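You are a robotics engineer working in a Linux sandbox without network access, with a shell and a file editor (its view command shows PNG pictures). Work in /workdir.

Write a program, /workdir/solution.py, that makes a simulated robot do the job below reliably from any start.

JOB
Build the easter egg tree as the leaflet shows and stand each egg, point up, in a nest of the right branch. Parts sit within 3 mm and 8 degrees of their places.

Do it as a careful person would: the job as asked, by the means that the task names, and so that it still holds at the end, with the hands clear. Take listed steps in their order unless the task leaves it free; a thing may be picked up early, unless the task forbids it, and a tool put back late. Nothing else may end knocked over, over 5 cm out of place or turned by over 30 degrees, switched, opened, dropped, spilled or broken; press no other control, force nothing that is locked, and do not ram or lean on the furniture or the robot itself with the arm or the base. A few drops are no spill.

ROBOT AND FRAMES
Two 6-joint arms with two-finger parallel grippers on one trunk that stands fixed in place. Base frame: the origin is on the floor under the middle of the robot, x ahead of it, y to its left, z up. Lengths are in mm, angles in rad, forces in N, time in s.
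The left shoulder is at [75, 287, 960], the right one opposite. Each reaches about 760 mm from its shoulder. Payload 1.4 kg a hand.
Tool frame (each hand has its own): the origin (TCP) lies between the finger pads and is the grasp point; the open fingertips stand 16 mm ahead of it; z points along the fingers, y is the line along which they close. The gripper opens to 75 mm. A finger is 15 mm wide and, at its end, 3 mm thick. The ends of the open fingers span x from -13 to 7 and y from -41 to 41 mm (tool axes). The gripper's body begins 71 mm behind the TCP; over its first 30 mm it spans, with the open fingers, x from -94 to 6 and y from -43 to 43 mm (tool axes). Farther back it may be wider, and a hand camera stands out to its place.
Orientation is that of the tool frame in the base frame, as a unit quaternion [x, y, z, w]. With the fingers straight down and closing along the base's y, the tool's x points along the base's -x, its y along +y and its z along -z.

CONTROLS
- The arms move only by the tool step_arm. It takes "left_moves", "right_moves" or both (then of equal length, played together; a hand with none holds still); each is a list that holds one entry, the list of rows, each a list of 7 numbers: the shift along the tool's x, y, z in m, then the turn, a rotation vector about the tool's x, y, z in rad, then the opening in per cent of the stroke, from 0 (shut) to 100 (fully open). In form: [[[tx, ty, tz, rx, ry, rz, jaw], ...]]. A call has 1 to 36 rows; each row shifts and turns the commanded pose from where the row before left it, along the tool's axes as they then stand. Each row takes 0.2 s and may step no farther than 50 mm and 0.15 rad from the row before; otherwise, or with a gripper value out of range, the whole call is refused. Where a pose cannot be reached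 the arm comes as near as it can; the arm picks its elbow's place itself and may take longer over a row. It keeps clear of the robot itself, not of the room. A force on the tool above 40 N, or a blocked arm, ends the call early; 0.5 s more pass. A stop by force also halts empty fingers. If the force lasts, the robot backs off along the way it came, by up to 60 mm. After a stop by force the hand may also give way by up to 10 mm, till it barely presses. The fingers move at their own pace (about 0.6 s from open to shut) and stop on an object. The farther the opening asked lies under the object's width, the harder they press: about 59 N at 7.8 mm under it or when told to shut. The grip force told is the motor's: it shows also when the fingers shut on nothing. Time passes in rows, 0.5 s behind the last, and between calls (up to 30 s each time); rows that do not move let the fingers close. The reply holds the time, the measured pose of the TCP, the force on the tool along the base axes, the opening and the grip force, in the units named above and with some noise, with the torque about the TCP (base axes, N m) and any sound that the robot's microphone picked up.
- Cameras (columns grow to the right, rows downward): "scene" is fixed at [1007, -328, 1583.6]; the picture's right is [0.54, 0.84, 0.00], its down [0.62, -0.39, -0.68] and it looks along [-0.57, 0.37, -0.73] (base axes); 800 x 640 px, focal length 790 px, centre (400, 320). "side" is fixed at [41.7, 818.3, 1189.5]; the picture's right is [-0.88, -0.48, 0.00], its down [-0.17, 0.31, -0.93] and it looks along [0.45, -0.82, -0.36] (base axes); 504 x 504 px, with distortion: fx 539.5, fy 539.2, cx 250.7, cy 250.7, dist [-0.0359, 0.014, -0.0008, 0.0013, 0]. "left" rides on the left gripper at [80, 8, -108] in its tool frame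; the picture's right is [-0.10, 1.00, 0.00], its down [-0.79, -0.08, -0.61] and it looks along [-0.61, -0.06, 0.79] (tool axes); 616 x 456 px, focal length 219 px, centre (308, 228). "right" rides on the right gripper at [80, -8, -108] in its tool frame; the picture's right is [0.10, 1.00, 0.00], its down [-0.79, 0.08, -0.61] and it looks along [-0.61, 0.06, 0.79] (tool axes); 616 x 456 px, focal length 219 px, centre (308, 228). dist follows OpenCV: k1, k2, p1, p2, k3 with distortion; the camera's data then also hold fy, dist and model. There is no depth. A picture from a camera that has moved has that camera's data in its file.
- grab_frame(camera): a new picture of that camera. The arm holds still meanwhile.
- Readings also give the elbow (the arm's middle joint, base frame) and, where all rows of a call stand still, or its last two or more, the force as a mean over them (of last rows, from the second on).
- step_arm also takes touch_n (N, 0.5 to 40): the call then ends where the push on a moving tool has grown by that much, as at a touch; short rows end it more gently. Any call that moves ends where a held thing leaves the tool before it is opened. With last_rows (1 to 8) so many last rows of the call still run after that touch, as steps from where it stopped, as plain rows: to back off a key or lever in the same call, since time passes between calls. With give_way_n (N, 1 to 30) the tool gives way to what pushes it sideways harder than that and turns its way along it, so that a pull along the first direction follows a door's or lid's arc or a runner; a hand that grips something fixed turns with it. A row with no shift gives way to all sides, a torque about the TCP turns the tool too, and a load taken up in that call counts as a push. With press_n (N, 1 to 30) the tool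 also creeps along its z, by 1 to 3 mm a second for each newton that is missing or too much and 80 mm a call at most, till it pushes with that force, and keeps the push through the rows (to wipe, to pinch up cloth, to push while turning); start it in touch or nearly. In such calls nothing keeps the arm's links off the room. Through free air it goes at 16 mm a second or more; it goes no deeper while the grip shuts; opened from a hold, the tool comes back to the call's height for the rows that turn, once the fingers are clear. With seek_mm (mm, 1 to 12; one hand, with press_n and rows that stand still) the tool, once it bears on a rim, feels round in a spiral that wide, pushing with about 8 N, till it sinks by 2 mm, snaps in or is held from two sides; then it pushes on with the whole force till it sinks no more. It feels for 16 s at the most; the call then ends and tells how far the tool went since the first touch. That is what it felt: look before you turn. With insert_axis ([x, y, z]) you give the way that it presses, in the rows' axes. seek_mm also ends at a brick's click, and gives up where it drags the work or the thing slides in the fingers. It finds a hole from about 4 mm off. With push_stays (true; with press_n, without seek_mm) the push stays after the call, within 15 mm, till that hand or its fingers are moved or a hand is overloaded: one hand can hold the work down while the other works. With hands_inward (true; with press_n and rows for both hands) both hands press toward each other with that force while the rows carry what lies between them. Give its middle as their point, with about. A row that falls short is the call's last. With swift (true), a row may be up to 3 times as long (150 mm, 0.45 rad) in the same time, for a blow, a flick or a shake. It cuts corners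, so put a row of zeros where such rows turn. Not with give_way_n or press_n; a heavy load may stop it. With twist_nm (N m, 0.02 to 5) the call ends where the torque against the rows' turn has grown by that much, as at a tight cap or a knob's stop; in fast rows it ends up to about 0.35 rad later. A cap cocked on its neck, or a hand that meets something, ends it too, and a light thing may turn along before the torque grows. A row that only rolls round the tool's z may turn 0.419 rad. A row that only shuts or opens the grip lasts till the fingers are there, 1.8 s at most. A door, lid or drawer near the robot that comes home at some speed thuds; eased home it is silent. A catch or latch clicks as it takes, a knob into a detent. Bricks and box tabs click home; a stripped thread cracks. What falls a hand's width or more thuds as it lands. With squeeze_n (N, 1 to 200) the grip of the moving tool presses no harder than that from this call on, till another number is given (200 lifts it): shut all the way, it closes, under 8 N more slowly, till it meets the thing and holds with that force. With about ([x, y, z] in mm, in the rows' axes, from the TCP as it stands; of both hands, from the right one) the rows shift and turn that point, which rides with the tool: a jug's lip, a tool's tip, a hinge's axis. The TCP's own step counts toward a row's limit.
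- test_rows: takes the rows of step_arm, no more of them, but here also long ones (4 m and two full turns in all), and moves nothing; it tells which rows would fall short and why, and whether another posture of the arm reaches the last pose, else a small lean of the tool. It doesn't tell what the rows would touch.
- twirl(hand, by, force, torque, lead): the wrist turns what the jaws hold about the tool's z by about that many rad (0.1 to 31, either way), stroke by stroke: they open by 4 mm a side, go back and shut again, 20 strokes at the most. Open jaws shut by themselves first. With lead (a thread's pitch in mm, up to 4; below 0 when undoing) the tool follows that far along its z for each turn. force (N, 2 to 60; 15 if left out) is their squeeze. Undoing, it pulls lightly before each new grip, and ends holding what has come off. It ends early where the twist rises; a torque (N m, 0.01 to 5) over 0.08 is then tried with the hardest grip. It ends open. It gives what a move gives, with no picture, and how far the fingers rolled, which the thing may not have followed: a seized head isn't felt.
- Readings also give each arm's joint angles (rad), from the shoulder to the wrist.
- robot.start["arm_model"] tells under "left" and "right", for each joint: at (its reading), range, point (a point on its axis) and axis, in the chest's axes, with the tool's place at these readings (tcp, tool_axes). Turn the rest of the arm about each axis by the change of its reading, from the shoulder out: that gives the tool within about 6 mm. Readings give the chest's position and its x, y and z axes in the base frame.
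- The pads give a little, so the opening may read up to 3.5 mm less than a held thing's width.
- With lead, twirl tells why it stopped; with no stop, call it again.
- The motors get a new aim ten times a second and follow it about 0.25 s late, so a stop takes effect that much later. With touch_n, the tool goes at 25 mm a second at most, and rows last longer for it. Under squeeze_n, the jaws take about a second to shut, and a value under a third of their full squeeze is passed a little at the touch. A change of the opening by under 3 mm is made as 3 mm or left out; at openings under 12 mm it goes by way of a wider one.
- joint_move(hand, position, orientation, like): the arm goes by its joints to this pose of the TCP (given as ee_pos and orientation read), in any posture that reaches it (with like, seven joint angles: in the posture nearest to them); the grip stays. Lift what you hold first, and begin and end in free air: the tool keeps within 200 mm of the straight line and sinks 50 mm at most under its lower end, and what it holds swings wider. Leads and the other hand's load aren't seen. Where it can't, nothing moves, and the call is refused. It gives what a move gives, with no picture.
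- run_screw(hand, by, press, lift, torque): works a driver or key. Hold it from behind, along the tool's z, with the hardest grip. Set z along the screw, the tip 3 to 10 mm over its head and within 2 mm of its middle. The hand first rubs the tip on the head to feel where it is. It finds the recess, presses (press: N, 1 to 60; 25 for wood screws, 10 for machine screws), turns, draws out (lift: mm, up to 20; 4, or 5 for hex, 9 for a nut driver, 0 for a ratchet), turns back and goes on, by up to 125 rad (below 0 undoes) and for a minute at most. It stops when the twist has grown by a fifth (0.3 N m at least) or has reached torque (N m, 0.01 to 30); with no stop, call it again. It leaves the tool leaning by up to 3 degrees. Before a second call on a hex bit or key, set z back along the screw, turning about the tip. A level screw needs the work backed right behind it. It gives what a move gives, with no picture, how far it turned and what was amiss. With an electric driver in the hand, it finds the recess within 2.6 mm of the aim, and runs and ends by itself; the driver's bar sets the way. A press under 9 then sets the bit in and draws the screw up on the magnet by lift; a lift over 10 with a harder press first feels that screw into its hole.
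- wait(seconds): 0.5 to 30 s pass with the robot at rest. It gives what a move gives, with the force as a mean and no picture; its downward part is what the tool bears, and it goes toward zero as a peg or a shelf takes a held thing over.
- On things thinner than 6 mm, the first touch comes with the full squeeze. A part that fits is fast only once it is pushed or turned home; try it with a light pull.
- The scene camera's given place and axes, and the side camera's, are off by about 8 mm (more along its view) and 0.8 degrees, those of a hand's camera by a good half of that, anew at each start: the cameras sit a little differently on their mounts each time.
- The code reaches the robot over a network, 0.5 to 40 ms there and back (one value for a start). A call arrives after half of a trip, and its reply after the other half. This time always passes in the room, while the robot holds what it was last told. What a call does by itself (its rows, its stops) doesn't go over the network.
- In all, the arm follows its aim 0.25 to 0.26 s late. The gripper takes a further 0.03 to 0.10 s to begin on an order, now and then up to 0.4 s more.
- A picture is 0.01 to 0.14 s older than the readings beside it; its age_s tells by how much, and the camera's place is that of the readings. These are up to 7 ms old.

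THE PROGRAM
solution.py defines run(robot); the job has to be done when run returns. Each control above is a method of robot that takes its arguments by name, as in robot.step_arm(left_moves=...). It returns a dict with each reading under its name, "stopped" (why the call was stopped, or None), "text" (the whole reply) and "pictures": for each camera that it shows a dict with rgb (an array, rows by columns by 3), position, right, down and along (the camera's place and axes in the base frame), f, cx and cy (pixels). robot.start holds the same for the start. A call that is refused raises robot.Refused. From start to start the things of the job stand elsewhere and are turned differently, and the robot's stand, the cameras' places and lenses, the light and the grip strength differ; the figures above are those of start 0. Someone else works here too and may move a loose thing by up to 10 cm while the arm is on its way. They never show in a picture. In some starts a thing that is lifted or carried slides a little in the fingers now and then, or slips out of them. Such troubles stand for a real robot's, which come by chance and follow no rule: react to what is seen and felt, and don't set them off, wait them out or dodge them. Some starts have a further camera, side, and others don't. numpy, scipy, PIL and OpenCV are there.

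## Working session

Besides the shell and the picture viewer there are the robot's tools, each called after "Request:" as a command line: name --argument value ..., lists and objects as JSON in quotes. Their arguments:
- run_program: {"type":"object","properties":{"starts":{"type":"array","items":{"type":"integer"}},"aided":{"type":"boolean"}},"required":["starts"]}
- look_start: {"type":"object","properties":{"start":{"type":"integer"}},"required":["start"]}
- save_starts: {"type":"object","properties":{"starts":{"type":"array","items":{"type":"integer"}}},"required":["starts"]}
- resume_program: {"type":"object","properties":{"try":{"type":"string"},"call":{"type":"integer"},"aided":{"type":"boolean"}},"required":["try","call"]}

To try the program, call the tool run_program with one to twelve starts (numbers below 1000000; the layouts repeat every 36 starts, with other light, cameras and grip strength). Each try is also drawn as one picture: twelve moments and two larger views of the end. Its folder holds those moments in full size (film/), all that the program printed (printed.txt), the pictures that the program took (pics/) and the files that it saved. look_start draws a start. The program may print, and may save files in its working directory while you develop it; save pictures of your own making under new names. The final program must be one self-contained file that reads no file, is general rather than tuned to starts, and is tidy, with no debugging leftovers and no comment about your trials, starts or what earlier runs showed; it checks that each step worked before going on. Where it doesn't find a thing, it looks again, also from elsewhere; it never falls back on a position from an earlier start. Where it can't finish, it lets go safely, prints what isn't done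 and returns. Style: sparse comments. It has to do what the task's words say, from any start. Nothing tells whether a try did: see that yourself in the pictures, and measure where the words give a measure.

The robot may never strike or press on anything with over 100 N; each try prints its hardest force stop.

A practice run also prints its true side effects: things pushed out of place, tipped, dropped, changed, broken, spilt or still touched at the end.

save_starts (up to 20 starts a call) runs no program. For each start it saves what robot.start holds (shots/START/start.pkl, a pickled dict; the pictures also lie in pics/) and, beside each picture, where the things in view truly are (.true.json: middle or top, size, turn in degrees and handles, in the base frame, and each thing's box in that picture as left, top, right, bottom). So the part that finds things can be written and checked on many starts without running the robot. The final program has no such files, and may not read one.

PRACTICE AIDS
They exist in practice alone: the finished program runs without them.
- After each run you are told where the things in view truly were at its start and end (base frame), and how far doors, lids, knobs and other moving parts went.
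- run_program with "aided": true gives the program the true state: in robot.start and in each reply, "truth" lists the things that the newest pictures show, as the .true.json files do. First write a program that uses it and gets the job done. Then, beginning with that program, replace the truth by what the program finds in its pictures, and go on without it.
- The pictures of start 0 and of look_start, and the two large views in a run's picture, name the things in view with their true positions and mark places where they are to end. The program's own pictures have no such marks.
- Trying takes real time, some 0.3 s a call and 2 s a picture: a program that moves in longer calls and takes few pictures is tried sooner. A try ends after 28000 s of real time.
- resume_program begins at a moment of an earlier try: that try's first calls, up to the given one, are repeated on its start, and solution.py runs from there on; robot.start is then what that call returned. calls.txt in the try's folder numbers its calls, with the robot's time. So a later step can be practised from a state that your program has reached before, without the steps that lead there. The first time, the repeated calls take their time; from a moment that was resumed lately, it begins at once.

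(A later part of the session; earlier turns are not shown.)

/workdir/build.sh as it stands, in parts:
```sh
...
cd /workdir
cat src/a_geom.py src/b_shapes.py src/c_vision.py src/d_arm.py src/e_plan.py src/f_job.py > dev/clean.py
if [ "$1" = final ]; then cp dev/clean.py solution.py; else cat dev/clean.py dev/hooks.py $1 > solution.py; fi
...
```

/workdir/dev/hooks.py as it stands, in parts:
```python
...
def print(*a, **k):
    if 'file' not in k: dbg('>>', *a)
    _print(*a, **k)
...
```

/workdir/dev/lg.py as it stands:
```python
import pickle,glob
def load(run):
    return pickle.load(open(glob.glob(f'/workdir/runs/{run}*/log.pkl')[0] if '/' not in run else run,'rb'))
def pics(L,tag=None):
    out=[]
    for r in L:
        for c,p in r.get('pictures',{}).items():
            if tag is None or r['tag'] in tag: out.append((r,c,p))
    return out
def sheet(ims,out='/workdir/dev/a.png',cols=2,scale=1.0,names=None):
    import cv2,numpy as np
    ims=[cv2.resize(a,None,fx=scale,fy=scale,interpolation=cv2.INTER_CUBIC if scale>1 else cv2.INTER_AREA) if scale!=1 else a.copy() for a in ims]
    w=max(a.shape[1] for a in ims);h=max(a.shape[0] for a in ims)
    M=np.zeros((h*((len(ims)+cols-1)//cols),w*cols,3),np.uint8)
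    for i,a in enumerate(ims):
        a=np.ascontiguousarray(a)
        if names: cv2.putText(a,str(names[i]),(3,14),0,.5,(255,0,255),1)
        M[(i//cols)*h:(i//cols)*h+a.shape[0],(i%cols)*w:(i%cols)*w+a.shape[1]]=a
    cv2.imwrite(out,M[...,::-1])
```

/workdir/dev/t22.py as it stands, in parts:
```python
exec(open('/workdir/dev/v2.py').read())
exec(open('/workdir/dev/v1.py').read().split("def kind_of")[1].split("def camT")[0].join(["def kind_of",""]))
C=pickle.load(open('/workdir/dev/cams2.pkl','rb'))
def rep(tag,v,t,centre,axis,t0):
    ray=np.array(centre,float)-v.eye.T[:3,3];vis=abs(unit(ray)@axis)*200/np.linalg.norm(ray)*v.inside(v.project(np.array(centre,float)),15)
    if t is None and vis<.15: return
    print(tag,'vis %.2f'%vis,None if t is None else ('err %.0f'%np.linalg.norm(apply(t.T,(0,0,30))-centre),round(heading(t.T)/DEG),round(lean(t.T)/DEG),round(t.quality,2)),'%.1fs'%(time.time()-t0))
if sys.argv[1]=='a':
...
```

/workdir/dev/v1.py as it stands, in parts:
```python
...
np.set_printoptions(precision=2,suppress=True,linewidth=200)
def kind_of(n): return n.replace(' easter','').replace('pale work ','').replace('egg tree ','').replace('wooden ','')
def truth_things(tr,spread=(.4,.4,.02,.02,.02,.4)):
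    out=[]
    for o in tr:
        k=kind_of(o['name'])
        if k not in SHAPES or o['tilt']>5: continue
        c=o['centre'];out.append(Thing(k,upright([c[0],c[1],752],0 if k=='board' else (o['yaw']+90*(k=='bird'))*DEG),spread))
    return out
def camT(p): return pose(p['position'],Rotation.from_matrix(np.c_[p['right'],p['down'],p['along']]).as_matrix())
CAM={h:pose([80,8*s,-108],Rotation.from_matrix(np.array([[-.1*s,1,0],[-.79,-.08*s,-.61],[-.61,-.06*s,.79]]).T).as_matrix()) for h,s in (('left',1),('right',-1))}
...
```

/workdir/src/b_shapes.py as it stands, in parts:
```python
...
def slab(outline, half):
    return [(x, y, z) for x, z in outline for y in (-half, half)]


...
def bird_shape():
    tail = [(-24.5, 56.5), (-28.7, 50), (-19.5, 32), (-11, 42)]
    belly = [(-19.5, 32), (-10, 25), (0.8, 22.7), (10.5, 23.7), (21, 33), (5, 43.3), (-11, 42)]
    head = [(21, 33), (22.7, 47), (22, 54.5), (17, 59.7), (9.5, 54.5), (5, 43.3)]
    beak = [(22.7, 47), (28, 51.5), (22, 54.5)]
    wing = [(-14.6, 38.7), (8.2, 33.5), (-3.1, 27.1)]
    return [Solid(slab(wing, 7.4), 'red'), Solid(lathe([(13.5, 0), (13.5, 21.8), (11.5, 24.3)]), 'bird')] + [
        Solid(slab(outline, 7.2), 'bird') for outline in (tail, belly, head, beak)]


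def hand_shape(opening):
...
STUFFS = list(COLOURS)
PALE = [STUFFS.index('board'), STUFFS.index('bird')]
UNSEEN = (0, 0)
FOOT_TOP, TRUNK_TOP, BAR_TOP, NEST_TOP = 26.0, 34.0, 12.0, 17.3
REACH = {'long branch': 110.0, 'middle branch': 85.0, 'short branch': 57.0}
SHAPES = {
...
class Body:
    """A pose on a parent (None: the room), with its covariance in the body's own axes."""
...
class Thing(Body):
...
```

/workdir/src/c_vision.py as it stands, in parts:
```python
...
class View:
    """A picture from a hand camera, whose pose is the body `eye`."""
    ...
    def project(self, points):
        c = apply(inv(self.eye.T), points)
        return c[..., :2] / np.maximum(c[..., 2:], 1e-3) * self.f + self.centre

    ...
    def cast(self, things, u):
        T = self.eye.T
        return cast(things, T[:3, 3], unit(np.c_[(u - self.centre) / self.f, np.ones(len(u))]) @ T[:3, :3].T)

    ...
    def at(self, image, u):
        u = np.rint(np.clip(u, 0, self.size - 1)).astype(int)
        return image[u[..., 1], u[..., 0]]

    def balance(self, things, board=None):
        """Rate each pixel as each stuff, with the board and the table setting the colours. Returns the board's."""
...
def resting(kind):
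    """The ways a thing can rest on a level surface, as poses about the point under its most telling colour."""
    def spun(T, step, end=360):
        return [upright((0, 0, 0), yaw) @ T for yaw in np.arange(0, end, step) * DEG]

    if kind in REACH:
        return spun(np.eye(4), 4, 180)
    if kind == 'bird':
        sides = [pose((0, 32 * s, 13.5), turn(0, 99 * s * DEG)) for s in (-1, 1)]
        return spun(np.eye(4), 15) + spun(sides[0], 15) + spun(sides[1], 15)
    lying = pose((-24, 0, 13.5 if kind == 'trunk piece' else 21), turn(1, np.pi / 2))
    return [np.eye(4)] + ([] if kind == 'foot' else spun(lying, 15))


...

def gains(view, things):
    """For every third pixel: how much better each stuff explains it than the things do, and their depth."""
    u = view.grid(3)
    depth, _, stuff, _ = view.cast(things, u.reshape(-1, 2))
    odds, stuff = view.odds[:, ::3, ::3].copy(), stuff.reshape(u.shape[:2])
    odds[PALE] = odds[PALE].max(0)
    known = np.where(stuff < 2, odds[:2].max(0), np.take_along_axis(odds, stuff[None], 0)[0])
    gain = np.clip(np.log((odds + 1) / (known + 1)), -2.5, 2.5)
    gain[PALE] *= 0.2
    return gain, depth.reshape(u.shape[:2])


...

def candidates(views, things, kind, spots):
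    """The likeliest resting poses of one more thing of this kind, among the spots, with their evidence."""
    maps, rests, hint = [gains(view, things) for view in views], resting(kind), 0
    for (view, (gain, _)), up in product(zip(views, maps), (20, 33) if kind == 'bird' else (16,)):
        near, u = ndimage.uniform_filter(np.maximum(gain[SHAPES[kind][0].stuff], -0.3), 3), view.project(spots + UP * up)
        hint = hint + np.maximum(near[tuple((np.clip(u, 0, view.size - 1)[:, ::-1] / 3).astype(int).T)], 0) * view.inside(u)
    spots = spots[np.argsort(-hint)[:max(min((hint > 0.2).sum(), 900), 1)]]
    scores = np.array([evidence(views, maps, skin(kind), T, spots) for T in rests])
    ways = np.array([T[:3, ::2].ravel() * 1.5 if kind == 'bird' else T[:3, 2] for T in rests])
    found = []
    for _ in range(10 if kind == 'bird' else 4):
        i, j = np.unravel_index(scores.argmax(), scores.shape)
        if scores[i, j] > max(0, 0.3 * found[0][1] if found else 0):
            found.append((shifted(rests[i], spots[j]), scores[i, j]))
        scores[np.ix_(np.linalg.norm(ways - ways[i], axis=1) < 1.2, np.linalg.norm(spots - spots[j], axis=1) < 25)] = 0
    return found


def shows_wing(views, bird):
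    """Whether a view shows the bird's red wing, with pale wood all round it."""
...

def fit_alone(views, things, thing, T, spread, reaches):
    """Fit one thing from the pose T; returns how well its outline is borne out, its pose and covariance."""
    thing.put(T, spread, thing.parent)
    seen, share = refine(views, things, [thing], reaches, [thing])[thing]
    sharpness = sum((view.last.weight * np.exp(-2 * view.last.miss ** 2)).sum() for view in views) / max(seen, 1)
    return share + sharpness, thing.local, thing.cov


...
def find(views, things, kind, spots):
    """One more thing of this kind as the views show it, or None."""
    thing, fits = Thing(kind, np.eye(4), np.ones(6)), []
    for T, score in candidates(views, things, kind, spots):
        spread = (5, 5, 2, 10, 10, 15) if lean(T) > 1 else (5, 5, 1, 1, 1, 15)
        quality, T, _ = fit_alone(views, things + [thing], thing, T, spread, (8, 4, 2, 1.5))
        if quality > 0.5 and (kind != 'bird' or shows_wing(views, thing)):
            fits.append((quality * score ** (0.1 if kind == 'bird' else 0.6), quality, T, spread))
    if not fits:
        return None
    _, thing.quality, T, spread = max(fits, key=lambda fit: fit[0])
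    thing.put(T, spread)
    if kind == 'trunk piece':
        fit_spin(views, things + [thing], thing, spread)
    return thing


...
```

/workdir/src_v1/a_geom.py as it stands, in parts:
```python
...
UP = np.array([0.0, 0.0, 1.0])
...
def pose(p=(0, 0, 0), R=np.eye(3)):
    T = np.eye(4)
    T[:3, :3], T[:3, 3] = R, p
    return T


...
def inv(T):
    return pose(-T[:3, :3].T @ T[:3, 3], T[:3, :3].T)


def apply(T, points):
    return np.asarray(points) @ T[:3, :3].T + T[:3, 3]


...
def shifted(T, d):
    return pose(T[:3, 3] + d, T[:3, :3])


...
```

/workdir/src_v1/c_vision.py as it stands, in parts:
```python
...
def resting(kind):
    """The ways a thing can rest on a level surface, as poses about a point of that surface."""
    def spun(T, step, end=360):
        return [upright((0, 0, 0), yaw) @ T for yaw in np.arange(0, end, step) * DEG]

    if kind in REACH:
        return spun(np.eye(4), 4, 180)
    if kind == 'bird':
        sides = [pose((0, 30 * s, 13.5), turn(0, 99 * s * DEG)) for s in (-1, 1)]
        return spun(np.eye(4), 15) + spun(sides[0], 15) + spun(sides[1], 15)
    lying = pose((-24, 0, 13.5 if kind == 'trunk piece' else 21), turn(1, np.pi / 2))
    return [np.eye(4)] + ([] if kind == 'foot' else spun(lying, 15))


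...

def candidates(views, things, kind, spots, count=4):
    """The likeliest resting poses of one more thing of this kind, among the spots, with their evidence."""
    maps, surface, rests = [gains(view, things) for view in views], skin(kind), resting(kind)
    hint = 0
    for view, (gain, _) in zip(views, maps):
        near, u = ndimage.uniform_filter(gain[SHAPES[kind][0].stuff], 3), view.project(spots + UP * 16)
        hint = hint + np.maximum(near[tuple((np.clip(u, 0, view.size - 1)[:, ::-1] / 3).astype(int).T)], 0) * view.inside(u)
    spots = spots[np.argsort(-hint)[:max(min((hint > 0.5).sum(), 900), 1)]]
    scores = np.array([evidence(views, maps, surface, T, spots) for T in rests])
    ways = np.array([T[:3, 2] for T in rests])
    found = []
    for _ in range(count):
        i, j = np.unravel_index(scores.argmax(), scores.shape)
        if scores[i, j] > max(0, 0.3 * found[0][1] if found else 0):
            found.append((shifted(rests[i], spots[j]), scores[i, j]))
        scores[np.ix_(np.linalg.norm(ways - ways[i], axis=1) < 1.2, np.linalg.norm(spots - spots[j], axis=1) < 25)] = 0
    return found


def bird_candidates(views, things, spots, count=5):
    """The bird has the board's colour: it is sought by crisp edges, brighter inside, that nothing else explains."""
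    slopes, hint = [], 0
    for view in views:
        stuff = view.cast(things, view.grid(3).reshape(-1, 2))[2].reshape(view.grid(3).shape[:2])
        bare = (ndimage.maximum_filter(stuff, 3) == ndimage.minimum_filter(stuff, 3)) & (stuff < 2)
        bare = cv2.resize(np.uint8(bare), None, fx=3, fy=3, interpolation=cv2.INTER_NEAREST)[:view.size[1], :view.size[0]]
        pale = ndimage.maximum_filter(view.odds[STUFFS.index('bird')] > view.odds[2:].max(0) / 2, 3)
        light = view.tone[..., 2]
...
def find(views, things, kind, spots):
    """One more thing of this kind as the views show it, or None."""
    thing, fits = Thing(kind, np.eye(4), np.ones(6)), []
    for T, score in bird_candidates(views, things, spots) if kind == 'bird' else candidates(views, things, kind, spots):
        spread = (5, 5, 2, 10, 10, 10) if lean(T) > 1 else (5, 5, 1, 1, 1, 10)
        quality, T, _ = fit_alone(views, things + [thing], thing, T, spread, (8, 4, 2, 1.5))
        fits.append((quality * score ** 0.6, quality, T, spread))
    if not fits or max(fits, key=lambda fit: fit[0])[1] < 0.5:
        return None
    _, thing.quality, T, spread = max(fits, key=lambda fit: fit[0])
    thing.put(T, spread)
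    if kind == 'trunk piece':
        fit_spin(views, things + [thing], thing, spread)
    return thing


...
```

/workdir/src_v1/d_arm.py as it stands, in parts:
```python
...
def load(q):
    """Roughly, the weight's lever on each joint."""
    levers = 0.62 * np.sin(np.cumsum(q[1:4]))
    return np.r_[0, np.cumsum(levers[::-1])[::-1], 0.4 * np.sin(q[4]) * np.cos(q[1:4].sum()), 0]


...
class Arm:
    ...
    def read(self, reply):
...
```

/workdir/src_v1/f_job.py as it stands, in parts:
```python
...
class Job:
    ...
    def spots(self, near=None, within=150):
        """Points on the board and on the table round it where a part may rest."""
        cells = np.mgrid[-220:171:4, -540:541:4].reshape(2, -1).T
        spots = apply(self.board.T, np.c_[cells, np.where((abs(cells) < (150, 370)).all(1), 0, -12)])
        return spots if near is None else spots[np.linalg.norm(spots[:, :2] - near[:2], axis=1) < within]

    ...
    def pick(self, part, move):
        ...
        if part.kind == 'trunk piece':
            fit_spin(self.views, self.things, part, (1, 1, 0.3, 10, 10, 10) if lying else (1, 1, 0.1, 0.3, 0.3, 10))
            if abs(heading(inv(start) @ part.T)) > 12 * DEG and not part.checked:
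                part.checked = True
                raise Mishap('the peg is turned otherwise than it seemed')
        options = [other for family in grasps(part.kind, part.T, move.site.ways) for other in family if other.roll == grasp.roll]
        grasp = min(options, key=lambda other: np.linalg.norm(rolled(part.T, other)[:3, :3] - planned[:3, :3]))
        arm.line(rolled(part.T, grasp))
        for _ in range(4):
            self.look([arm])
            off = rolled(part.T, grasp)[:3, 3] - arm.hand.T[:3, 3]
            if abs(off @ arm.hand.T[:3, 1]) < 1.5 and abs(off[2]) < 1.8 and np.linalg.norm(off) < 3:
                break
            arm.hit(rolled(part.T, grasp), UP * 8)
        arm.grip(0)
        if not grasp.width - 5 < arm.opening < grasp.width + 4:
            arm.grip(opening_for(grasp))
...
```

```bash
cd /workdir && python3 - <<'E'
s=open('src/c_vision.py').read()
old=open('src_v1/c_vision.py').read()
# generic candidates as before
i=s.index('def gains('); j=s.index('def fit_alone(')
a=old.index('def gains('); b=old.index('def bird_candidates(')
new=old[a:b].replace("def candidates(views, things, kind, spots, count=4):","def candidates(views, things, kind, spots):").replace("range(count)","range(4)")+'''def wings(view):
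    """The red patches in a view that have pale wood all round them, each as its pixels."""
    red = view.odds[REDS].max(0) > np.delete(view.odds, REDS, 0).max(0)
    pale = view.odds[PALE].max(0) > np.delete(view.odds, PALE, 0).max(0) / 4
    labels, found = ndimage.label(red, np.ones((3, 3)))[0], []
    for i, (rows, cols) in enumerate(ndimage.find_objects(labels)):
        window = np.s_[max(rows.start - 5, 0):rows.stop + 5, max(cols.start - 5, 0):cols.stop + 5]
        away = ndimage.distance_transform_edt(labels[window] != i + 1)
        rim, redness = (away > 2) & (away < 3.5), view.rgb[window][..., 1]
        if 8 < (away == 0).sum() < 3000 and pale[window][rim].mean() > 0.65:
            half = (np.percentile(redness[away == 0], 10) + np.median(redness[rim])) / 2
            found.append(np.argwhere((away < 2) & (redness < half))[:, ::-1] + (window[1].start, window[0].start))
    return [patch for patch in found if len(patch) > 8]


def bird_candidates(views, spots):
    """The bird has the board's colour, so it is sought by its wing: resting poses that lay the wing on a red patch."""
    found = []
    for view in views:
        eye = view.eye.T[:3, 3]
        for patch, rest, level in product(wings(view), resting('bird'), (spots[:, 2].min(), spots[:, 2].max())):
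            ray = view.eye.T[:3, :3] @ np.r_[(patch.mean(0) - view.centre) / view.f, 1]
            corners = apply(rest, [(x, -7.4 * np.sign(ray @ rest[:3, 1]), z) for x, z in WING]) + UP * level
            shift = eye + ray * (corners[:, 2].mean() - eye[2]) / ray[2] - corners.mean(0)
            triangle = np.c_[view.project(corners + shift), np.ones(3)]
            shared = (np.c_[patch, np.ones(len(patch))] @ np.linalg.pinv(triangle) > -0.03).all(1).sum()
            overlap = shared / (abs(np.linalg.det(triangle)) * 0.6 + len(patch) - shared)
            if overlap > 0.4 and ray[2] < 0 and np.linalg.norm(spots - shift - UP * level, axis=1).min() < 9:
                found.append((shifted(rest, shift + UP * level), overlap))
    best = []
    for T, overlap in sorted(found, key=lambda pair: -pair[1]):
        if all(np.linalg.norm((T - other)[:3] * (1, 1, 1, 0.02)) > 0.5 for other, _ in best):
            best.append((T, overlap))
    return best[:10]


'''
s=s[:i]+new+s[j:]
s=s.replace("""    for T, score in candidates(views, things, kind, spots):""","""    for T, score in bird_candidates(views, spots) if kind == 'bird' else candidates(views, things, kind, spots):""")
s=s.replace("""        if quality > 0.5 and (kind != 'bird' or shows_wing(views, thing)):
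            fits.append((quality * score ** (0.1 if kind == 'bird' else 0.6), quality, T, spread))""","""        if quality > 0.5:
            fits.append((quality * score ** 0.6, quality, T, spread))""")
s=s.replace("spun(np.eye(4), 15) + spun(sides[0], 15) + spun(sides[1], 15)","spun(np.eye(4), 8) + spun(sides[0], 8) + spun(sides[1], 8)")
s=s.replace("as poses about the point under its most telling colour.","as poses about a point of that surface.")
open('src/c_vision.py','w').write(s)
s=open('src/b_shapes.py').read()
s=s.replace("    wing = [(-14.6, 38.7), (8.2, 33.5), (-3.1, 27.1)]\n","").replace("slab(wing, 7.4)","slab(WING, 7.4)")
s=s.replace("PALE = [STUFFS.index('board'), STUFFS.index('bird')]\n","PALE, REDS = ([STUFFS.index(stuff) for stuff in group] for group in (('board', 'bird'), ('red', 'foot', 'trunk')))\n")
s=s.replace("REACH = {","WING = [(-14.6, 38.7), (8.2, 33.5), (-3.1, 27.1)]\nREACH = {")
open('src/b_shapes.py','w').write(s)
E
sed -i 's/round(t.quality,2))/float(round(t.quality,2)))/' dev/t22.py
export OMP_NUM_THREADS=1; timeout 550 python3 dev/t22.py a > dev/a.txt 2>&1 & OMP_NUM_THREADS=1 python3 /workdir/dev/t22.py b; wait; cat /workdir/dev/a.txt
```

```text
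1 vis 0.71 ('err 1', 0, 0, 0.89) 0.9s
2 vis 0.88 ('err 2', 3, 0, 0.78) 1.0s
3 vis 0.23 None 0.4s
4 vis 0.00 ('err 265', 57, 0, 0.55) 0.4s
5 vis 0.27 None 0.4s
6 vis 0.74 ('err 1', 0, 0, 0.97) 1.1s
7 vis 0.37 ('err 202', -116, 99, 0.74) 1.3s
8 vis 0.29 ('err 399', 156, 0, 0.51) 1.6s
9 vis 0.00 ('err 139', 112, 0, 0.6) 0.7s
10 vis 0.39 None 0.9s
11 vis 0.00 ('err 173', 5, 100, 0.63) 1.5s
12 vis 0.22 None 0.4s
14 vis 0.19 None 0.4s
15 vis 0.22 None 0.7s
17 vis 0.87 ('err 1', 3, 0, 0.73) 1.3s
18 vis 0.23 None 1.2s
19 vis 0.00 ('err 367', -71, 99, 0.92) 0.4s
20 vis 0.28 None 0.7s
21 vis 0.74 ('err 1', 0, 0, 0.92) 1.3s
22 vis 0.37 ('err 246', -46, 0, 0.68) 1.1s
23 vis 0.75 ('err 1', 0, 1, 0.77) 1.5s
35 vis 0.59 ('err 1', 0, 1, 0.82) 1.9s
36 vis 0.00 ('err 260', 98, 101, 0.58) 0.6s
74 vis 0.29 None 1.2s
2 l start y175 t99 vis 0.19 ('err 7', -3, 99, 1.32) 2.3s
2 l l1 y175 t99 vis 0.07 ('err 336', -81, 0, 0.58) 1.1s
2 l foot y175 t99 vis 0.09 ('err 139', -43, 0, 0.69) 1.0s
2 l foot0 y175 t99 vis 0.00 ('err 277', 17, 0, 0.75) 1.7s
2 r start y175 t99 vis 0.43 ('err 4', -2, 99, 1.4) 2.0s
2 r survey y175 t99 vis 0.45 ('err 4', -4, 99, 1.39) 1.9s
2 r r1 y175 t99 vis 0.00 ('err 231', -61, 98, 0.64) 0.8s
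2 r r2 y175 t99 vis 0.47 ('err 26', 169, 94, 0.64) 1.4s
2 r r3 y175 t99 vis 0.00 ('err 157', -29, 98, 0.65) 1.3s
2 r foot0 y175 t99 vis 0.00 ('err 204', -27, 99, 0.74) 1.0s
2 r lying y175 t99 vis 0.82 ('err 1', -4, 97, 1.24) 2.2s
2 r lying y175 t99 vis 0.83 ('err 1', -4, 97, 1.24) 0.7s
2 r birdside y175 t99 vis 0.00 ('err 189', -131, 100, 0.69) 0.8s
2 r birdback y175 t99 vis 0.42 ('err 2', -3, 99, 1.2) 1.6s
2 r shut y175 t99 vis 0.00 ('err 271', 172, 0, 0.54) 0.9s
2 r 35 y175 t99 vis 0.00 ('err 619', 65, 98, 0.76) 1.1s
2 r id y175 t99 vis 0.00 ('err 261', -1, 101, 0.71) 0.5s
2 r id y175 t99 vis 0.00 ('err 259', 177, 102, 0.72) 0.8s
4 l l1 y0 t0 vis 0.30 ('err 172', -74, 0, 0.76) 1.7s
4 l foot y0 t0 vis 0.41 ('err 1', -8, 0, 1.21) 1.2s
4 l foot90 y0 t0 vis 0.38 ('err 3', 6, 0, 1.25) 1.2s
4 r start y0 t0 vis 0.09 ('err 170', -177, 97, 0.77) 1.7s
4 r survey y0 t0 vis 0.09 ('err 106', 114, 98, 0.74) 1.5s
4 r r1 y0 t0 vis 0.26 ('err 1', 1, 0, 0.84) 0.5s
4 r r2 y0 t0 vis 0.28 ('err 0', 0, 0, 1.06) 1.8s
4 r r3 y0 t0 vis 0.42 ('err 0', 0, 0, 1.07) 0.8s
4 r foot y0 t0 vis 0.00 ('err 201', -12, 97, 0.74) 0.9s
4 r foot0 y0 t0 vis 0.00 ('err 173', -36, 97, 0.76) 0.7s
4 r lying y0 t0 vis 0.37 ('err 0', 0, 0, 1.2) 1.5s
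4 r lying y0 t0 vis 0.00 ('err 114', 12, 0, 0.61) 0.4s
4 r lying y0 t0 vis 0.45 ('err 0', 0, 0, 1.2) 0.8s
4 r lying y0 t0 vis 0.45 ('err 0', 1, 0, 0.97) 1.9s
4 r lying y0 t0 vis 0.60 None 0.1s
4 r lying y0 t0 vis 0.00 ('err 164', 9, 0, 0.53) 1.8s
4 r birdback y0 t0 vis 0.11 ('err 262', -53, 0, 0.67) 0.9s
13 l start y0 t0 vis 0.30 ('err 0', 1, 0, 1.27) 1.4s
13 l survey y0 t0 vis 0.00 ('err 401', -1, 0, 0.57) 0.8s
13 l l1 y0 t0 vis 0.30 None 1.2s
13 l l3 y0 t0 vis 0.00 ('err 580', 127, 0, 0.66) 1.1s
13 l foot y0 t0 vis 0.41 ('err 0', -1, 0, 1.22) 1.6s
13 l foot0 y0 t0 vis 0.00 ('err 568', -73, 0, 0.54) 1.1s
13 l foot90 y0 t0 vis 0.38 ('err 1', -3, 0, 1.24) 1.0s
13 r start y0 t0 vis 0.12 ('err 132', -112, 0, 0.65) 1.0s
13 r survey y0 t0 vis 0.12 ('err 3', 8, 0, 0.61) 0.8s
13 r r1 y0 t0 vis 0.22 ('err 91', -23, 0, 0.76) 0.6s
13 r r2 y0 t0 vis 0.31 ('err 95', -145, 99, 0.7) 1.1s
13 r r3 y0 t0 vis 0.47 ('err 1', -1, 0, 0.92) 0.9s
13 r foot y0 t0 vis 0.00 ('err 559', 162, 0, 0.65) 0.7s
13 r foot0 y0 t0 vis 0.00 ('err 157', -1, 0, 0.7) 1.1s
13 r foot90 y0 t0 vis 0.00 ('err 346', -25, 0, 0.55) 0.6s
13 r lying y0 t0 vis 0.60 ('err 1', -1, 0, 0.87) 0.5s
13 r lying y0 t0 vis 0.00 ('err 176', 6, 105, 0.74) 0.8s
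13 r lying y0 t0 vis 0.00 ('err 181', -74, 101, 0.6) 1.2s
13 r lying y0 t0 vis 0.53 ('err 0', 1, 0, 1.0) 0.4s
13 r birdback y0 t0 vis 0.06 ('err 79', -174, 96, 0.63) 0.8s
27 l start y0 t0 vis 0.33 ('err 0', -1, 0, 1.15) 1.1s
27 l l1 y0 t0 vis 0.30 ('err 175', 52, 100, 0.52) 1.6s
27 l l2 y0 t0 vis 0.00 ('err 404', -5, 0, 0.57) 1.0s
27 l l3 y0 t0 vis 0.00 ('err 557', 62, 0, 0.53) 1.2s
27 l foot y0 t0 vis 0.41 ('err 6', -23, 0, 1.23) 1.5s
27 l foot0 y0 t0 vis 0.00 ('err 175', 125, 100, 0.73) 1.2s
27 l foot90 y0 t0 vis 0.38 ('err 8', -32, 0, 1.17) 1.5s
27 r start y0 t0 vis 0.08 ('err 106', 18, 96, 0.66) 1.6s
27 r survey y0 t0 vis 0.05 ('err 146', 164, 98, 0.68) 1.3s
27 r r1 y0 t0 vis 0.26 ('err 3', -5, 0, 0.65) 0.8s
27 r r2 y0 t0 vis 0.27 ('err 204', 88, 101, 0.51) 1.4s
27 r r3 y0 t0 vis 0.40 ('err 0', -1, 0, 1.14) 1.5s
27 r foot y0 t0 vis 0.00 ('err 534', 117, 0, 0.52) 0.8s
27 r foot0 y0 t0 vis 0.00 ('err 181', -66, 97, 0.68) 1.0s
27 r lying y0 t0 vis 0.53 ('err 1', 3, 0, 1.03) 1.0s
27 r lying y0 t0 vis 0.13 ('err 162', -47, 100, 0.53) 1.1s
27 r lying y0 t0 vis 0.46 ('err 0', 1, 0, 0.97) 1.9s
27 r lying y0 t0 vis 0.55 None 0.7s
27 r lying y0 t0 vis 0.16 None 2.2s
27 r birdside y0 t0 vis 1.01 ('err 1', -2, 1, 1.04) 1.2s
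0 l rand y0 t0 vis 0.43 ('err 143', -107, 0, 0.77) 2.0s
0 l rand y0 t0 vis 0.43 ('err 154', -76, 99, 0.9) 2.1s
0 l rand y0 t0 vis 0.44 ('err 215', -46, 0, 0.56) 1.8s
0 l rand y0 t0 vis 0.43 ('err 184', 98, 101, 0.97) 2.2s
0 l rand y0 t0 vis 0.44 ('err 181', -86, 0, 0.55) 2.0s
0 l rand y0 t0 vis 0.45 ('err 245', -120, 100, 0.53) 1.9s
0 l rand y0 t0 vis 0.44 ('err 242', -107, 92, 0.65) 2.0s
0 l rand y0 t0 vis 0.44 ('err 230', 105, 98, 0.69) 2.0s
0 l rand y0 t0 vis 0.43 ('err 228', 113, 99, 0.71) 1.8s
0 l rand y0 t0 vis 0.42 None 1.9s
0 l rand y0 t0 vis 0.43 ('err 151', -163, 0, 0.77) 2.3s
0 l rand y0 t0 vis 0.43 ('err 159', -99, 98, 0.91) 2.3s
0 l rand y0 t0 vis 0.43 ('err 184', 103, 101, 0.85) 2.2s
0 l rand y0 t0 vis 0.44 ('err 153', -115, 0, 0.72) 1.6s
```

```bash
cd /workdir && python3 - <<'E'
s=open('src/c_vision.py').read()
i=s.index('def wings('); j=s.index('def fit_alone(')
new='''def wings(view, things):
    """The red patches in a view that have pale wood all round them and are none of the things, each as its pixels."""
    red = view.odds[REDS].max(0) > np.delete(view.odds, REDS, 0).max(0)
    pale = view.odds[PALE].max(0) > np.delete(view.odds, PALE, 0).max(0) / 4
    labels, found = ndimage.label(red, np.ones((3, 3)))[0], []
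    for i, (rows, cols) in enumerate(ndimage.find_objects(labels)):
        window = np.s_[max(rows.start - 5, 0):rows.stop + 5, max(cols.start - 5, 0):cols.stop + 5]
        away, green = ndimage.distance_transform_edt(labels[window] != i + 1), view.rgb[window][..., 1]
        rim = (away > 2) & (away < 3.5)
        if 8 < (away == 0).sum() < 3000 and pale[window][rim].mean() > 0.65:
            half = (np.percentile(green[away == 0], 10) + np.median(green[rim])) / 2
            patch, rim = (np.argwhere(mask)[:, ::-1] + (window[1].start, window[0].start) for mask in ((away < 2) & (green < half), rim))
            within, around = (np.isin(view.cast(things, u)[2], REDS).sum() / max(len(u), 1) for u in (patch, rim))
            if len(patch) > 8 and (within < 0.2 or around > within - 0.15):
                found.append(patch)
    return found


def bird_candidates(views, things, spots):
    """The bird has the board's colour, so it is sought by its wing: resting poses that lay the wing on a red patch."""
    found, best = [], []
    for view in views:
        eye = view.eye.T[:3, 3]
        for patch, rest, level in product(wings(view, things), resting('bird'), (spots[:, 2].min(), spots[:, 2].max())):
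            ray = view.eye.T[:3, :3] @ np.r_[(patch.mean(0) - view.centre) / view.f, 1]
            corners = apply(rest, [(x, -7.4 * np.sign(ray @ rest[:3, 1]), z) for x, z in WING]) + UP * level
            shift = eye + ray * (corners[:, 2].mean() - eye[2]) / ray[2] - corners.mean(0)
            triangle = np.c_[view.project(corners + shift), np.ones(3)]
            shared = (np.c_[patch, np.ones(len(patch))] @ np.linalg.pinv(triangle) > -0.03).all(1).sum()
            overlap = shared / (abs(np.linalg.det(triangle)) * 0.6 + len(patch) - shared)
            if overlap > 0.5 and ray[2] < 0 and np.linalg.norm(spots - shift - UP * level, axis=1).min() < 9:
                found.append((shifted(rest, shift + UP * level), overlap))
    for T, overlap in sorted(found, key=lambda pair: -pair[1]):
        if all(np.linalg.norm((T - other)[:3] * (1, 1, 1, 0.02)) > 0.5 for other, _ in best):
            best.append((T, overlap))
    return best[:12]


'''
s=s[:i]+new+s[j:]
s=s.replace("bird_candidates(views, spots) if","bird_candidates(views, things, spots) if")
s=s.replace("fits.append((quality * score ** 0.6, quality, T, spread))","fits.append((quality * score ** 0.6, (quality, score), T, spread))")
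open('src/c_vision.py','w').write(s)
E
sed -i 's/float(round(t.quality,2)))/"q%.2f s%.2f"%t.quality)/; s/vis<.15/vis<.45/' dev/t22.py
export OMP_NUM_THREADS=1; timeout 550 python3 dev/t22.py a > dev/a.txt 2>&1 & OMP_NUM_THREADS=1 python3 /workdir/dev/t22.py b; wait; cat /workdir/dev/a.txt | tr -d "'(),"
```

```text
1 vis 0.71 ('err 1', 0, 0, 'q0.89 s0.88') 0.8s
2 vis 0.88 ('err 2', 3, 0, 'q0.78 s0.89') 1.0s
4 vis 0.00 ('err 265', 57, 0, 'q0.55 s0.56') 0.3s
6 vis 0.74 ('err 1', 0, 0, 'q0.97 s0.91') 0.9s
7 vis 0.37 ('err 202', -116, 99, 'q0.74 s0.57') 1.2s
8 vis 0.29 ('err 399', 156, 0, 'q0.51 s0.55') 1.5s
9 vis 0.00 ('err 139', 112, 0, 'q0.60 s0.54') 0.4s
11 vis 0.00 ('err 173', 5, 100, 'q0.63 s0.58') 1.2s
17 vis 0.87 ('err 1', 3, 0, 'q0.73 s0.89') 1.1s
21 vis 0.74 ('err 1', 0, 0, 'q0.92 s0.85') 1.1s
22 vis 0.37 ('err 246', -46, 0, 'q0.68 s0.66') 1.1s
23 vis 0.75 ('err 1', 0, 1, 'q0.77 s0.89') 1.2s
35 vis 0.59 ('err 1', 0, 1, 'q0.82 s0.92') 1.5s
2 l start y175 t99 vis 0.19 err 7 -3 99 q1.32 s0.76 1.5s
2 l l1 y175 t99 vis 0.07 err 336 -81 0 q0.58 s0.57 1.0s
2 l foot y175 t99 vis 0.09 err 139 -43 0 q0.69 s0.53 0.8s
2 l foot0 y175 t99 vis 0.00 err 276 -5 0 q0.67 s0.56 1.3s
2 r start y175 t99 vis 0.43 err 4 -2 99 q1.40 s0.82 1.5s
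2 r survey y175 t99 vis 0.45 err 4 -4 99 q1.39 s0.82 1.3s
2 r r1 y175 t99 vis 0.00 err 231 -61 98 q0.64 s0.60 0.5s
2 r r2 y175 t99 vis 0.47 err 26 169 94 q0.64 s0.59 1.1s
2 r r3 y175 t99 vis 0.00 err 157 -29 98 q0.65 s0.58 0.9s
2 r foot0 y175 t99 vis 0.00 err 204 -27 99 q0.74 s0.59 0.9s
2 r lying y175 t99 vis 0.82 err 1 -4 97 q1.24 s0.85 1.8s
2 r lying y175 t99 vis 0.83 err 1 -4 97 q1.24 s0.83 0.7s
2 r birdside y175 t99 vis 0.00 err 189 -131 100 q0.69 s0.64 0.8s
2 r birdback y175 t99 vis 0.42 err 2 -3 99 q1.20 s0.79 1.6s
2 r 35 y175 t99 vis 0.00 err 597 103 101 q0.61 s0.60 0.6s
2 r id y175 t99 vis 0.00 err 256 -163 102 q0.54 s0.55 0.5s
4 l l1 y0 t0 vis 0.30 err 172 -74 0 q0.76 s0.66 1.5s
4 l foot y0 t0 vis 0.41 err 1 -8 0 q1.21 s0.74 1.1s
4 l foot90 y0 t0 vis 0.38 err 3 6 0 q1.25 s0.62 1.3s
4 r start y0 t0 vis 0.09 err 170 -177 97 q0.77 s0.68 1.5s
4 r survey y0 t0 vis 0.09 err 106 114 98 q0.74 s0.52 1.1s
4 r r2 y0 t0 vis 0.28 err 0 0 0 q1.06 s0.52 1.4s
4 r r3 y0 t0 vis 0.42 err 0 0 0 q1.07 s0.87 0.6s
4 r foot y0 t0 vis 0.00 err 201 -12 97 q0.74 s0.60 0.9s
4 r foot0 y0 t0 vis 0.00 err 173 -36 97 q0.76 s0.53 0.7s
4 r lying y0 t0 vis 0.37 err 0 0 0 q1.20 s0.67 1.0s
4 r lying y0 t0 vis 0.45 err 0 0 0 q1.20 s0.90 0.8s
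4 r lying y0 t0 vis 0.45 err 0 1 0 q0.97 s0.85 1.5s
4 r lying y0 t0 vis 0.60 None 0.1s
4 r birdback y0 t0 vis 0.11 err 262 -53 0 q0.67 s0.61 0.8s
13 l start y0 t0 vis 0.30 err 0 1 0 q1.27 s0.79 1.1s
13 l survey y0 t0 vis 0.00 err 401 -1 0 q0.57 s0.61 0.6s
13 l l3 y0 t0 vis 0.00 err 580 127 0 q0.66 s0.55 1.0s
13 l foot y0 t0 vis 0.41 err 0 -1 0 q1.22 s0.85 1.5s
13 l foot0 y0 t0 vis 0.00 err 568 -73 0 q0.54 s0.57 1.0s
13 l foot90 y0 t0 vis 0.38 err 1 -3 0 q1.24 s0.87 1.0s
13 r start y0 t0 vis 0.12 err 132 -112 0 q0.65 s0.59 0.7s
13 r r1 y0 t0 vis 0.22 err 91 -23 0 q0.76 s0.53 0.4s
13 r r2 y0 t0 vis 0.31 err 95 -145 99 q0.70 s0.58 0.9s
13 r r3 y0 t0 vis 0.47 err 1 -1 0 q0.92 s0.88 0.8s
13 r foot y0 t0 vis 0.00 err 559 162 0 q0.65 s0.58 0.6s
13 r foot0 y0 t0 vis 0.00 err 157 -1 0 q0.70 s0.53 1.1s
13 r lying y0 t0 vis 0.60 err 1 -1 0 q0.87 s0.74 0.6s
13 r lying y0 t0 vis 0.00 err 176 6 105 q0.74 s0.69 0.9s
13 r lying y0 t0 vis 0.00 err 181 -74 101 q0.60 s0.59 1.1s
13 r lying y0 t0 vis 0.53 err 0 1 0 q1.00 s0.74 0.4s
13 r birdback y0 t0 vis 0.06 err 79 -174 96 q0.63 s0.68 0.7s
27 l start y0 t0 vis 0.33 err 0 -1 0 q1.15 s0.78 0.9s
27 l l1 y0 t0 vis 0.30 err 175 52 100 q0.52 s0.70 1.3s
27 l l2 y0 t0 vis 0.00 err 404 -5 0 q0.57 s0.54 0.6s
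27 l l3 y0 t0 vis 0.00 err 557 62 0 q0.53 s0.58 1.1s
27 l foot y0 t0 vis 0.41 err 6 -23 0 q1.23 s0.88 1.5s
27 l foot0 y0 t0 vis 0.00 err 175 125 100 q0.73 s0.56 1.1s
27 l foot90 y0 t0 vis 0.38 err 8 -32 0 q1.17 s0.88 1.3s
27 r start y0 t0 vis 0.08 err 106 18 96 q0.66 s0.52 1.3s
27 r survey y0 t0 vis 0.05 err 146 164 98 q0.68 s0.65 1.1s
27 r r2 y0 t0 vis 0.27 err 204 88 101 q0.51 s0.59 1.1s
27 r r3 y0 t0 vis 0.40 err 0 -1 0 q1.14 s0.86 1.2s
27 r foot y0 t0 vis 0.00 err 534 117 0 q0.52 s0.66 0.7s
27 r foot0 y0 t0 vis 0.00 err 181 -66 97 q0.68 s0.70 0.8s
27 r lying y0 t0 vis 0.53 err 1 3 0 q1.03 s0.76 0.9s
27 r lying y0 t0 vis 0.13 err 162 -47 100 q0.53 s0.64 0.8s
27 r lying y0 t0 vis 0.46 err 0 1 0 q0.97 s0.83 1.4s
27 r lying y0 t0 vis 0.55 None 0.5s
27 r birdside y0 t0 vis 1.01 err 1 -2 1 q1.04 s0.83 1.0s
0 l rand y0 t0 vis 0.43 err 143 -107 0 q0.77 s0.66 1.8s
0 l rand y0 t0 vis 0.43 err 154 -76 99 q0.90 s0.60 1.8s
0 l rand y0 t0 vis 0.43 err 184 98 101 q0.97 s0.74 1.9s
0 l rand y0 t0 vis 0.44 err 181 -86 0 q0.55 s0.86 1.6s
0 l rand y0 t0 vis 0.45 err 245 -120 100 q0.53 s0.76 1.6s
0 l rand y0 t0 vis 0.44 err 242 -107 92 q0.65 s0.55 1.6s
0 l rand y0 t0 vis 0.44 err 230 105 98 q0.69 s0.69 1.7s
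0 l rand y0 t0 vis 0.43 err 228 113 99 q0.71 s0.64 1.5s
0 l rand y0 t0 vis 0.43 err 151 -163 0 q0.77 s0.58 1.8s
0 l rand y0 t0 vis 0.43 err 159 -99 98 q0.91 s0.74 2.0s
0 l rand y0 t0 vis 0.43 err 184 103 101 q0.85 s0.66 1.9s
0 l rand y0 t0 vis 0.44 err 153 -115 0 q0.72 s0.68 1.3s
```

```bash
cd /workdir && cat > dev/t24.py <<'E'
exec(open('/workdir/dev/v2.py').read())
exec(open('/workdir/dev/v1.py').read().split("def kind_of")[1].split("def camT")[0].join(["def kind_of",""]))
C=pickle.load(open('/workdir/dev/cams2.pkl','rb'));T_,F_=[],[]
for c in C:
    if c['f']<.75: continue
    o=[o for o in c['tr'] if 'bird' in o['name']][0]
    things=[t for t in truth_things(c['tr']) if t.kind!='bird']
    eye=Body(c['T']);hand=Thing('hand',np.eye(4),np.ones(6));hand.solids=hand_shape(c['w']);s=1 if c['h']=='right' else -1
    hand.local=c['T']@inv(pose([80,-8*s,-108],Rotation.from_matrix(np.array([[.1*s,1,0],[-.79,.08*s,-.61],[-.61,.06*s,.79]]).T).as_matrix()));things.append(hand)
    v=View(c['p'],eye);v.balance(things)
    for p in wings(v,things):
        u=p.mean(0);true=np.linalg.norm(u-v.project(np.array(o['centre'],float)))<20*219/np.linalg.norm(o['centre']-c['T'][:3,3])
        ray=c['T'][:3,:3]@np.r_[(u-v.centre)/v.f,1];hit=c['T'][:3,3]+ray*(780-c['T'][2,3])/ray[2]
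        if ray[2]>0 or (abs(apply(inv(things[[t.kind for t in things].index('board')].T),hit))[:2]>(220,540)).any(): continue
        win=v.tone[max(int(u[1])-12,0):int(u[1])+12,max(int(u[0])-12,0):int(u[0])+12].reshape(-1,3)
        d=np.percentile(v.at(v.tone,p)[:,0],80)-np.percentile(win[:,0],30)
        im=cv2.resize(cv2.getRectSubPix(np.ascontiguousarray(c['p']['rgb']),(40,40),tuple(map(float,u))),(80,80))
        (T_ if true else F_).append((d,len(p),im))
for L in (T_,F_): print(len(L),sorted([(float(round(d,2)),n) for d,n,_ in L])[::-1][:50])
F_.sort(key=lambda x:-x[0]);T_.sort(key=lambda x:x[0])
sheet([x[2] for x in T_[:12]+F_[:48]],cols=12)
E
OMP_NUM_THREADS=1 python3 dev/t24.py
```

```text
42 [(0.8399999737739563, 126), (0.8100000023841858, 124), (0.7699999809265137, 167), (0.7699999809265137, 93), (0.75, 118), (0.7400000095367432, 152), (0.7400000095367432, 84), (0.7400000095367432, 70), (0.7300000190734863, 62), (0.7099999785423279, 94), (0.7099999785423279, 84), (0.699999988079071, 62), (0.699999988079071, 47), (0.6899999976158142, 84), (0.6899999976158142, 54), (0.6700000166893005, 53), (0.6600000262260437, 77), (0.6399999856948853, 95), (0.6399999856948853, 49), (0.6299999952316284, 61), (0.6000000238418579, 32), (0.5600000023841858, 52), (0.550000011920929, 50), (0.47999998927116394, 25), (0.4699999988079071, 22), (0.44999998807907104, 24), (0.44999998807907104, 19), (0.3799999952316284, 64), (0.3799999952316284, 30), (0.33000001311302185, 15), (0.3199999928474426, 45), (0.3199999928474426, 18), (0.3100000023841858, 57), (0.30000001192092896, 33), (0.25, 84), (0.25, 37), (0.25, 31), (0.23999999463558197, 82), (0.1899999976158142, 71), (0.17000000178813934, 27), (0.12999999523162842, 58), (0.10999999940395355, 34)]
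406 [(0.7300000190734863, 224), (0.6499999761581421, 112), (0.6399999856948853, 80), (0.6200000047683716, 77), (0.6200000047683716, 75), (0.6200000047683716, 38), (0.6000000238418579, 61), (0.550000011920929, 54), (0.5199999809265137, 42), (0.44999998807907104, 198), (0.4399999976158142, 209), (0.4399999976158142, 203), (0.4399999976158142, 152), (0.4300000071525574, 423), (0.4300000071525574, 215), (0.4300000071525574, 175), (0.4300000071525574, 155), (0.4300000071525574, 142), (0.4300000071525574, 138), (0.41999998688697815, 390), (0.41999998688697815, 379), (0.41999998688697815, 170), (0.41999998688697815, 119), (0.41999998688697815, 85), (0.3799999952316284, 76), (0.3400000035762787, 11), (0.33000001311302185, 463), (0.3199999928474426, 182), (0.3199999928474426, 147), (0.3199999928474426, 16), (0.3100000023841858, 125), (0.3100000023841858, 103), (0.3100000023841858, 95), (0.3100000023841858, 48), (0.30000001192092896, 83), (0.30000001192092896, 75), (0.30000001192092896, 19), (0.28999999165534973, 176), (0.28999999165534973, 66), (0.28999999165534973, 24), (0.28999999165534973, 12), (0.2800000011920929, 83), (0.2800000011920929, 20), (0.27000001072883606, 732), (0.27000001072883606, 46), (0.27000001072883606, 46), (0.27000001072883606, 19), (0.25999999046325684, 121), (0.25999999046325684, 55), (0.25999999046325684, 30)]
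```

View /workdir/dev/a.png

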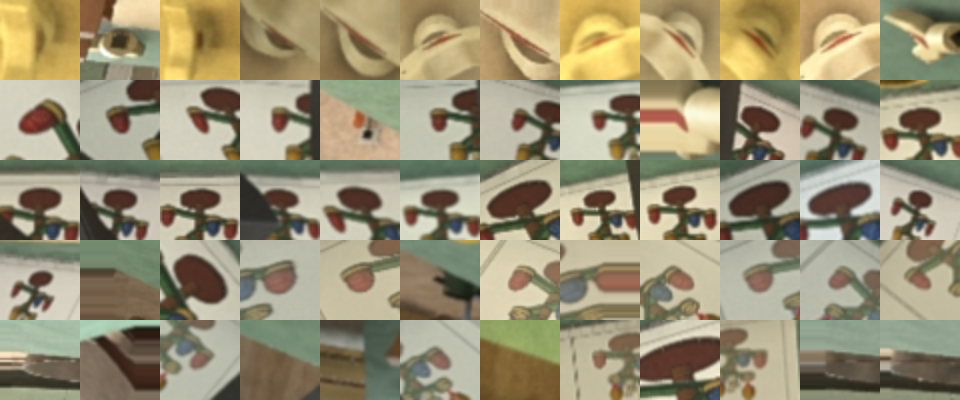

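```bash
cd /workdir && python3 - <<'E'
s=open('src/c_vision.py').read()
s=s.replace("""            if len(patch) > 8 and (within < 0.2 or around > within - 0.15):
                found.append(patch)""","""            vivid = len(patch) > 20 and np.percentile(view.at(view.tone, patch)[:, 0], 80) > np.median(view.at(view.tone, rim)[:, 0]) + 0.35
            if vivid and (within < 0.2 or around > within - 0.15):
                found.append(patch)""").replace("if overlap > 0.5 and","if overlap > 0.6 and")
open('src/c_vision.py','w').write(s)
E
export OMP_NUM_THREADS=1; timeout 550 python3 dev/t22.py a > dev/a.txt 2>&1 & OMP_NUM_THREADS=1 python3 /workdir/dev/t22.py b | grep -v "err [012]'"; wait; cat /workdir/dev/a.txt | tr -d "'()," | grep -v "err [012] "; grep -c "err [012]'" /workdir/dev/a.txt
```

```text
2 r start y175 t99 vis 0.43 err 4 -2 99 q1.40 s0.82 0.4s
2 r survey y175 t99 vis 0.45 err 4 -4 99 q1.39 s0.82 0.4s
2 r r2 y175 t99 vis 0.47 None 0.2s
4 r lying y0 t0 vis 0.60 None 0.0s
4 r birdback y0 t0 vis 0.11 err 262 -53 0 q0.67 s0.61 0.1s
27 l foot y0 t0 vis 0.41 err 6 -23 0 q1.23 s0.88 0.6s
27 r lying y0 t0 vis 0.55 None 0.1s
19
```

```bash
cd /workdir && python3 - <<'E'
import pickle,glob
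L=pickle.load(open(glob.glob('runs/004_start4/log.pkl')[0],'rb'))
for r in L:
    if r.get('pictures') and r['tag']!='start':
        print([k for k in r]); break
E
grep -n "spots\|def " src/c_vision.py | sed -n 14,60p | cut -c1-150
```

```text
['stopped', 'text', 'time', 'left_ee_pos', 'left_orientation', 'left_contact_force', 'left_mean force', 'left_wrist_torque', 'left_grip_width', 'left_gripper_force', 'left_joint angles', 'left_elbow', 'right_ee_pos', 'right_orientation', 'right_contact_force', 'right_mean force', 'right_wrist_torque', 'right_grip_width', 'right_gripper_force', 'right_joint angles', 'right_elbow', "left joints allow a turn about the tool's z of", 'chest position', 'chest axes', 'truth', 'pictures', 'taken', 'tag', 'hand']
169:def skin(kind):
185:def gains(view, things):
194:def evidence(views, maps, surface, T, shifts):
208:def candidates(views, things, kind, spots):
209:    """The likeliest resting poses of one more thing of this kind, among the spots, with their evidence."""
213:        near, u = ndimage.uniform_filter(gain[SHAPES[kind][0].stuff], 3), view.project(spots + UP * 16)
215:    spots = spots[np.argsort(-hint)[:max(min((hint > 0.5).sum(), 900), 1)]]
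216:    scores = np.array([evidence(views, maps, surface, T, spots) for T in rests])
222:            found.append((shifted(rests[i], spots[j]), scores[i, j]))
223:        scores[np.ix_(np.linalg.norm(ways - ways[i], axis=1) < 1.2, np.linalg.norm(spots - spots[j], axis=1) < 25)] = 0
227:def wings(view, things):
246:def bird_candidates(views, things, spots):
251:        for patch, rest, level in product(wings(view, things), resting('bird'), (spots[:, 2].min(), spots[:, 2].max())):
258:            if overlap > 0.6 and ray[2] < 0 and np.linalg.norm(spots - shift - UP * level, axis=1).min() < 9:
266:def fit_alone(views, things, thing, T, spread, reaches):
274:def fit_spin(views, things, thing, spread):
281:def find(views, things, kind, spots):
284:    for T, score in bird_candidates(views, things, spots) if kind == 'bird' else candidates(views, things, kind, spots):
298:def find_board(view, level):
```

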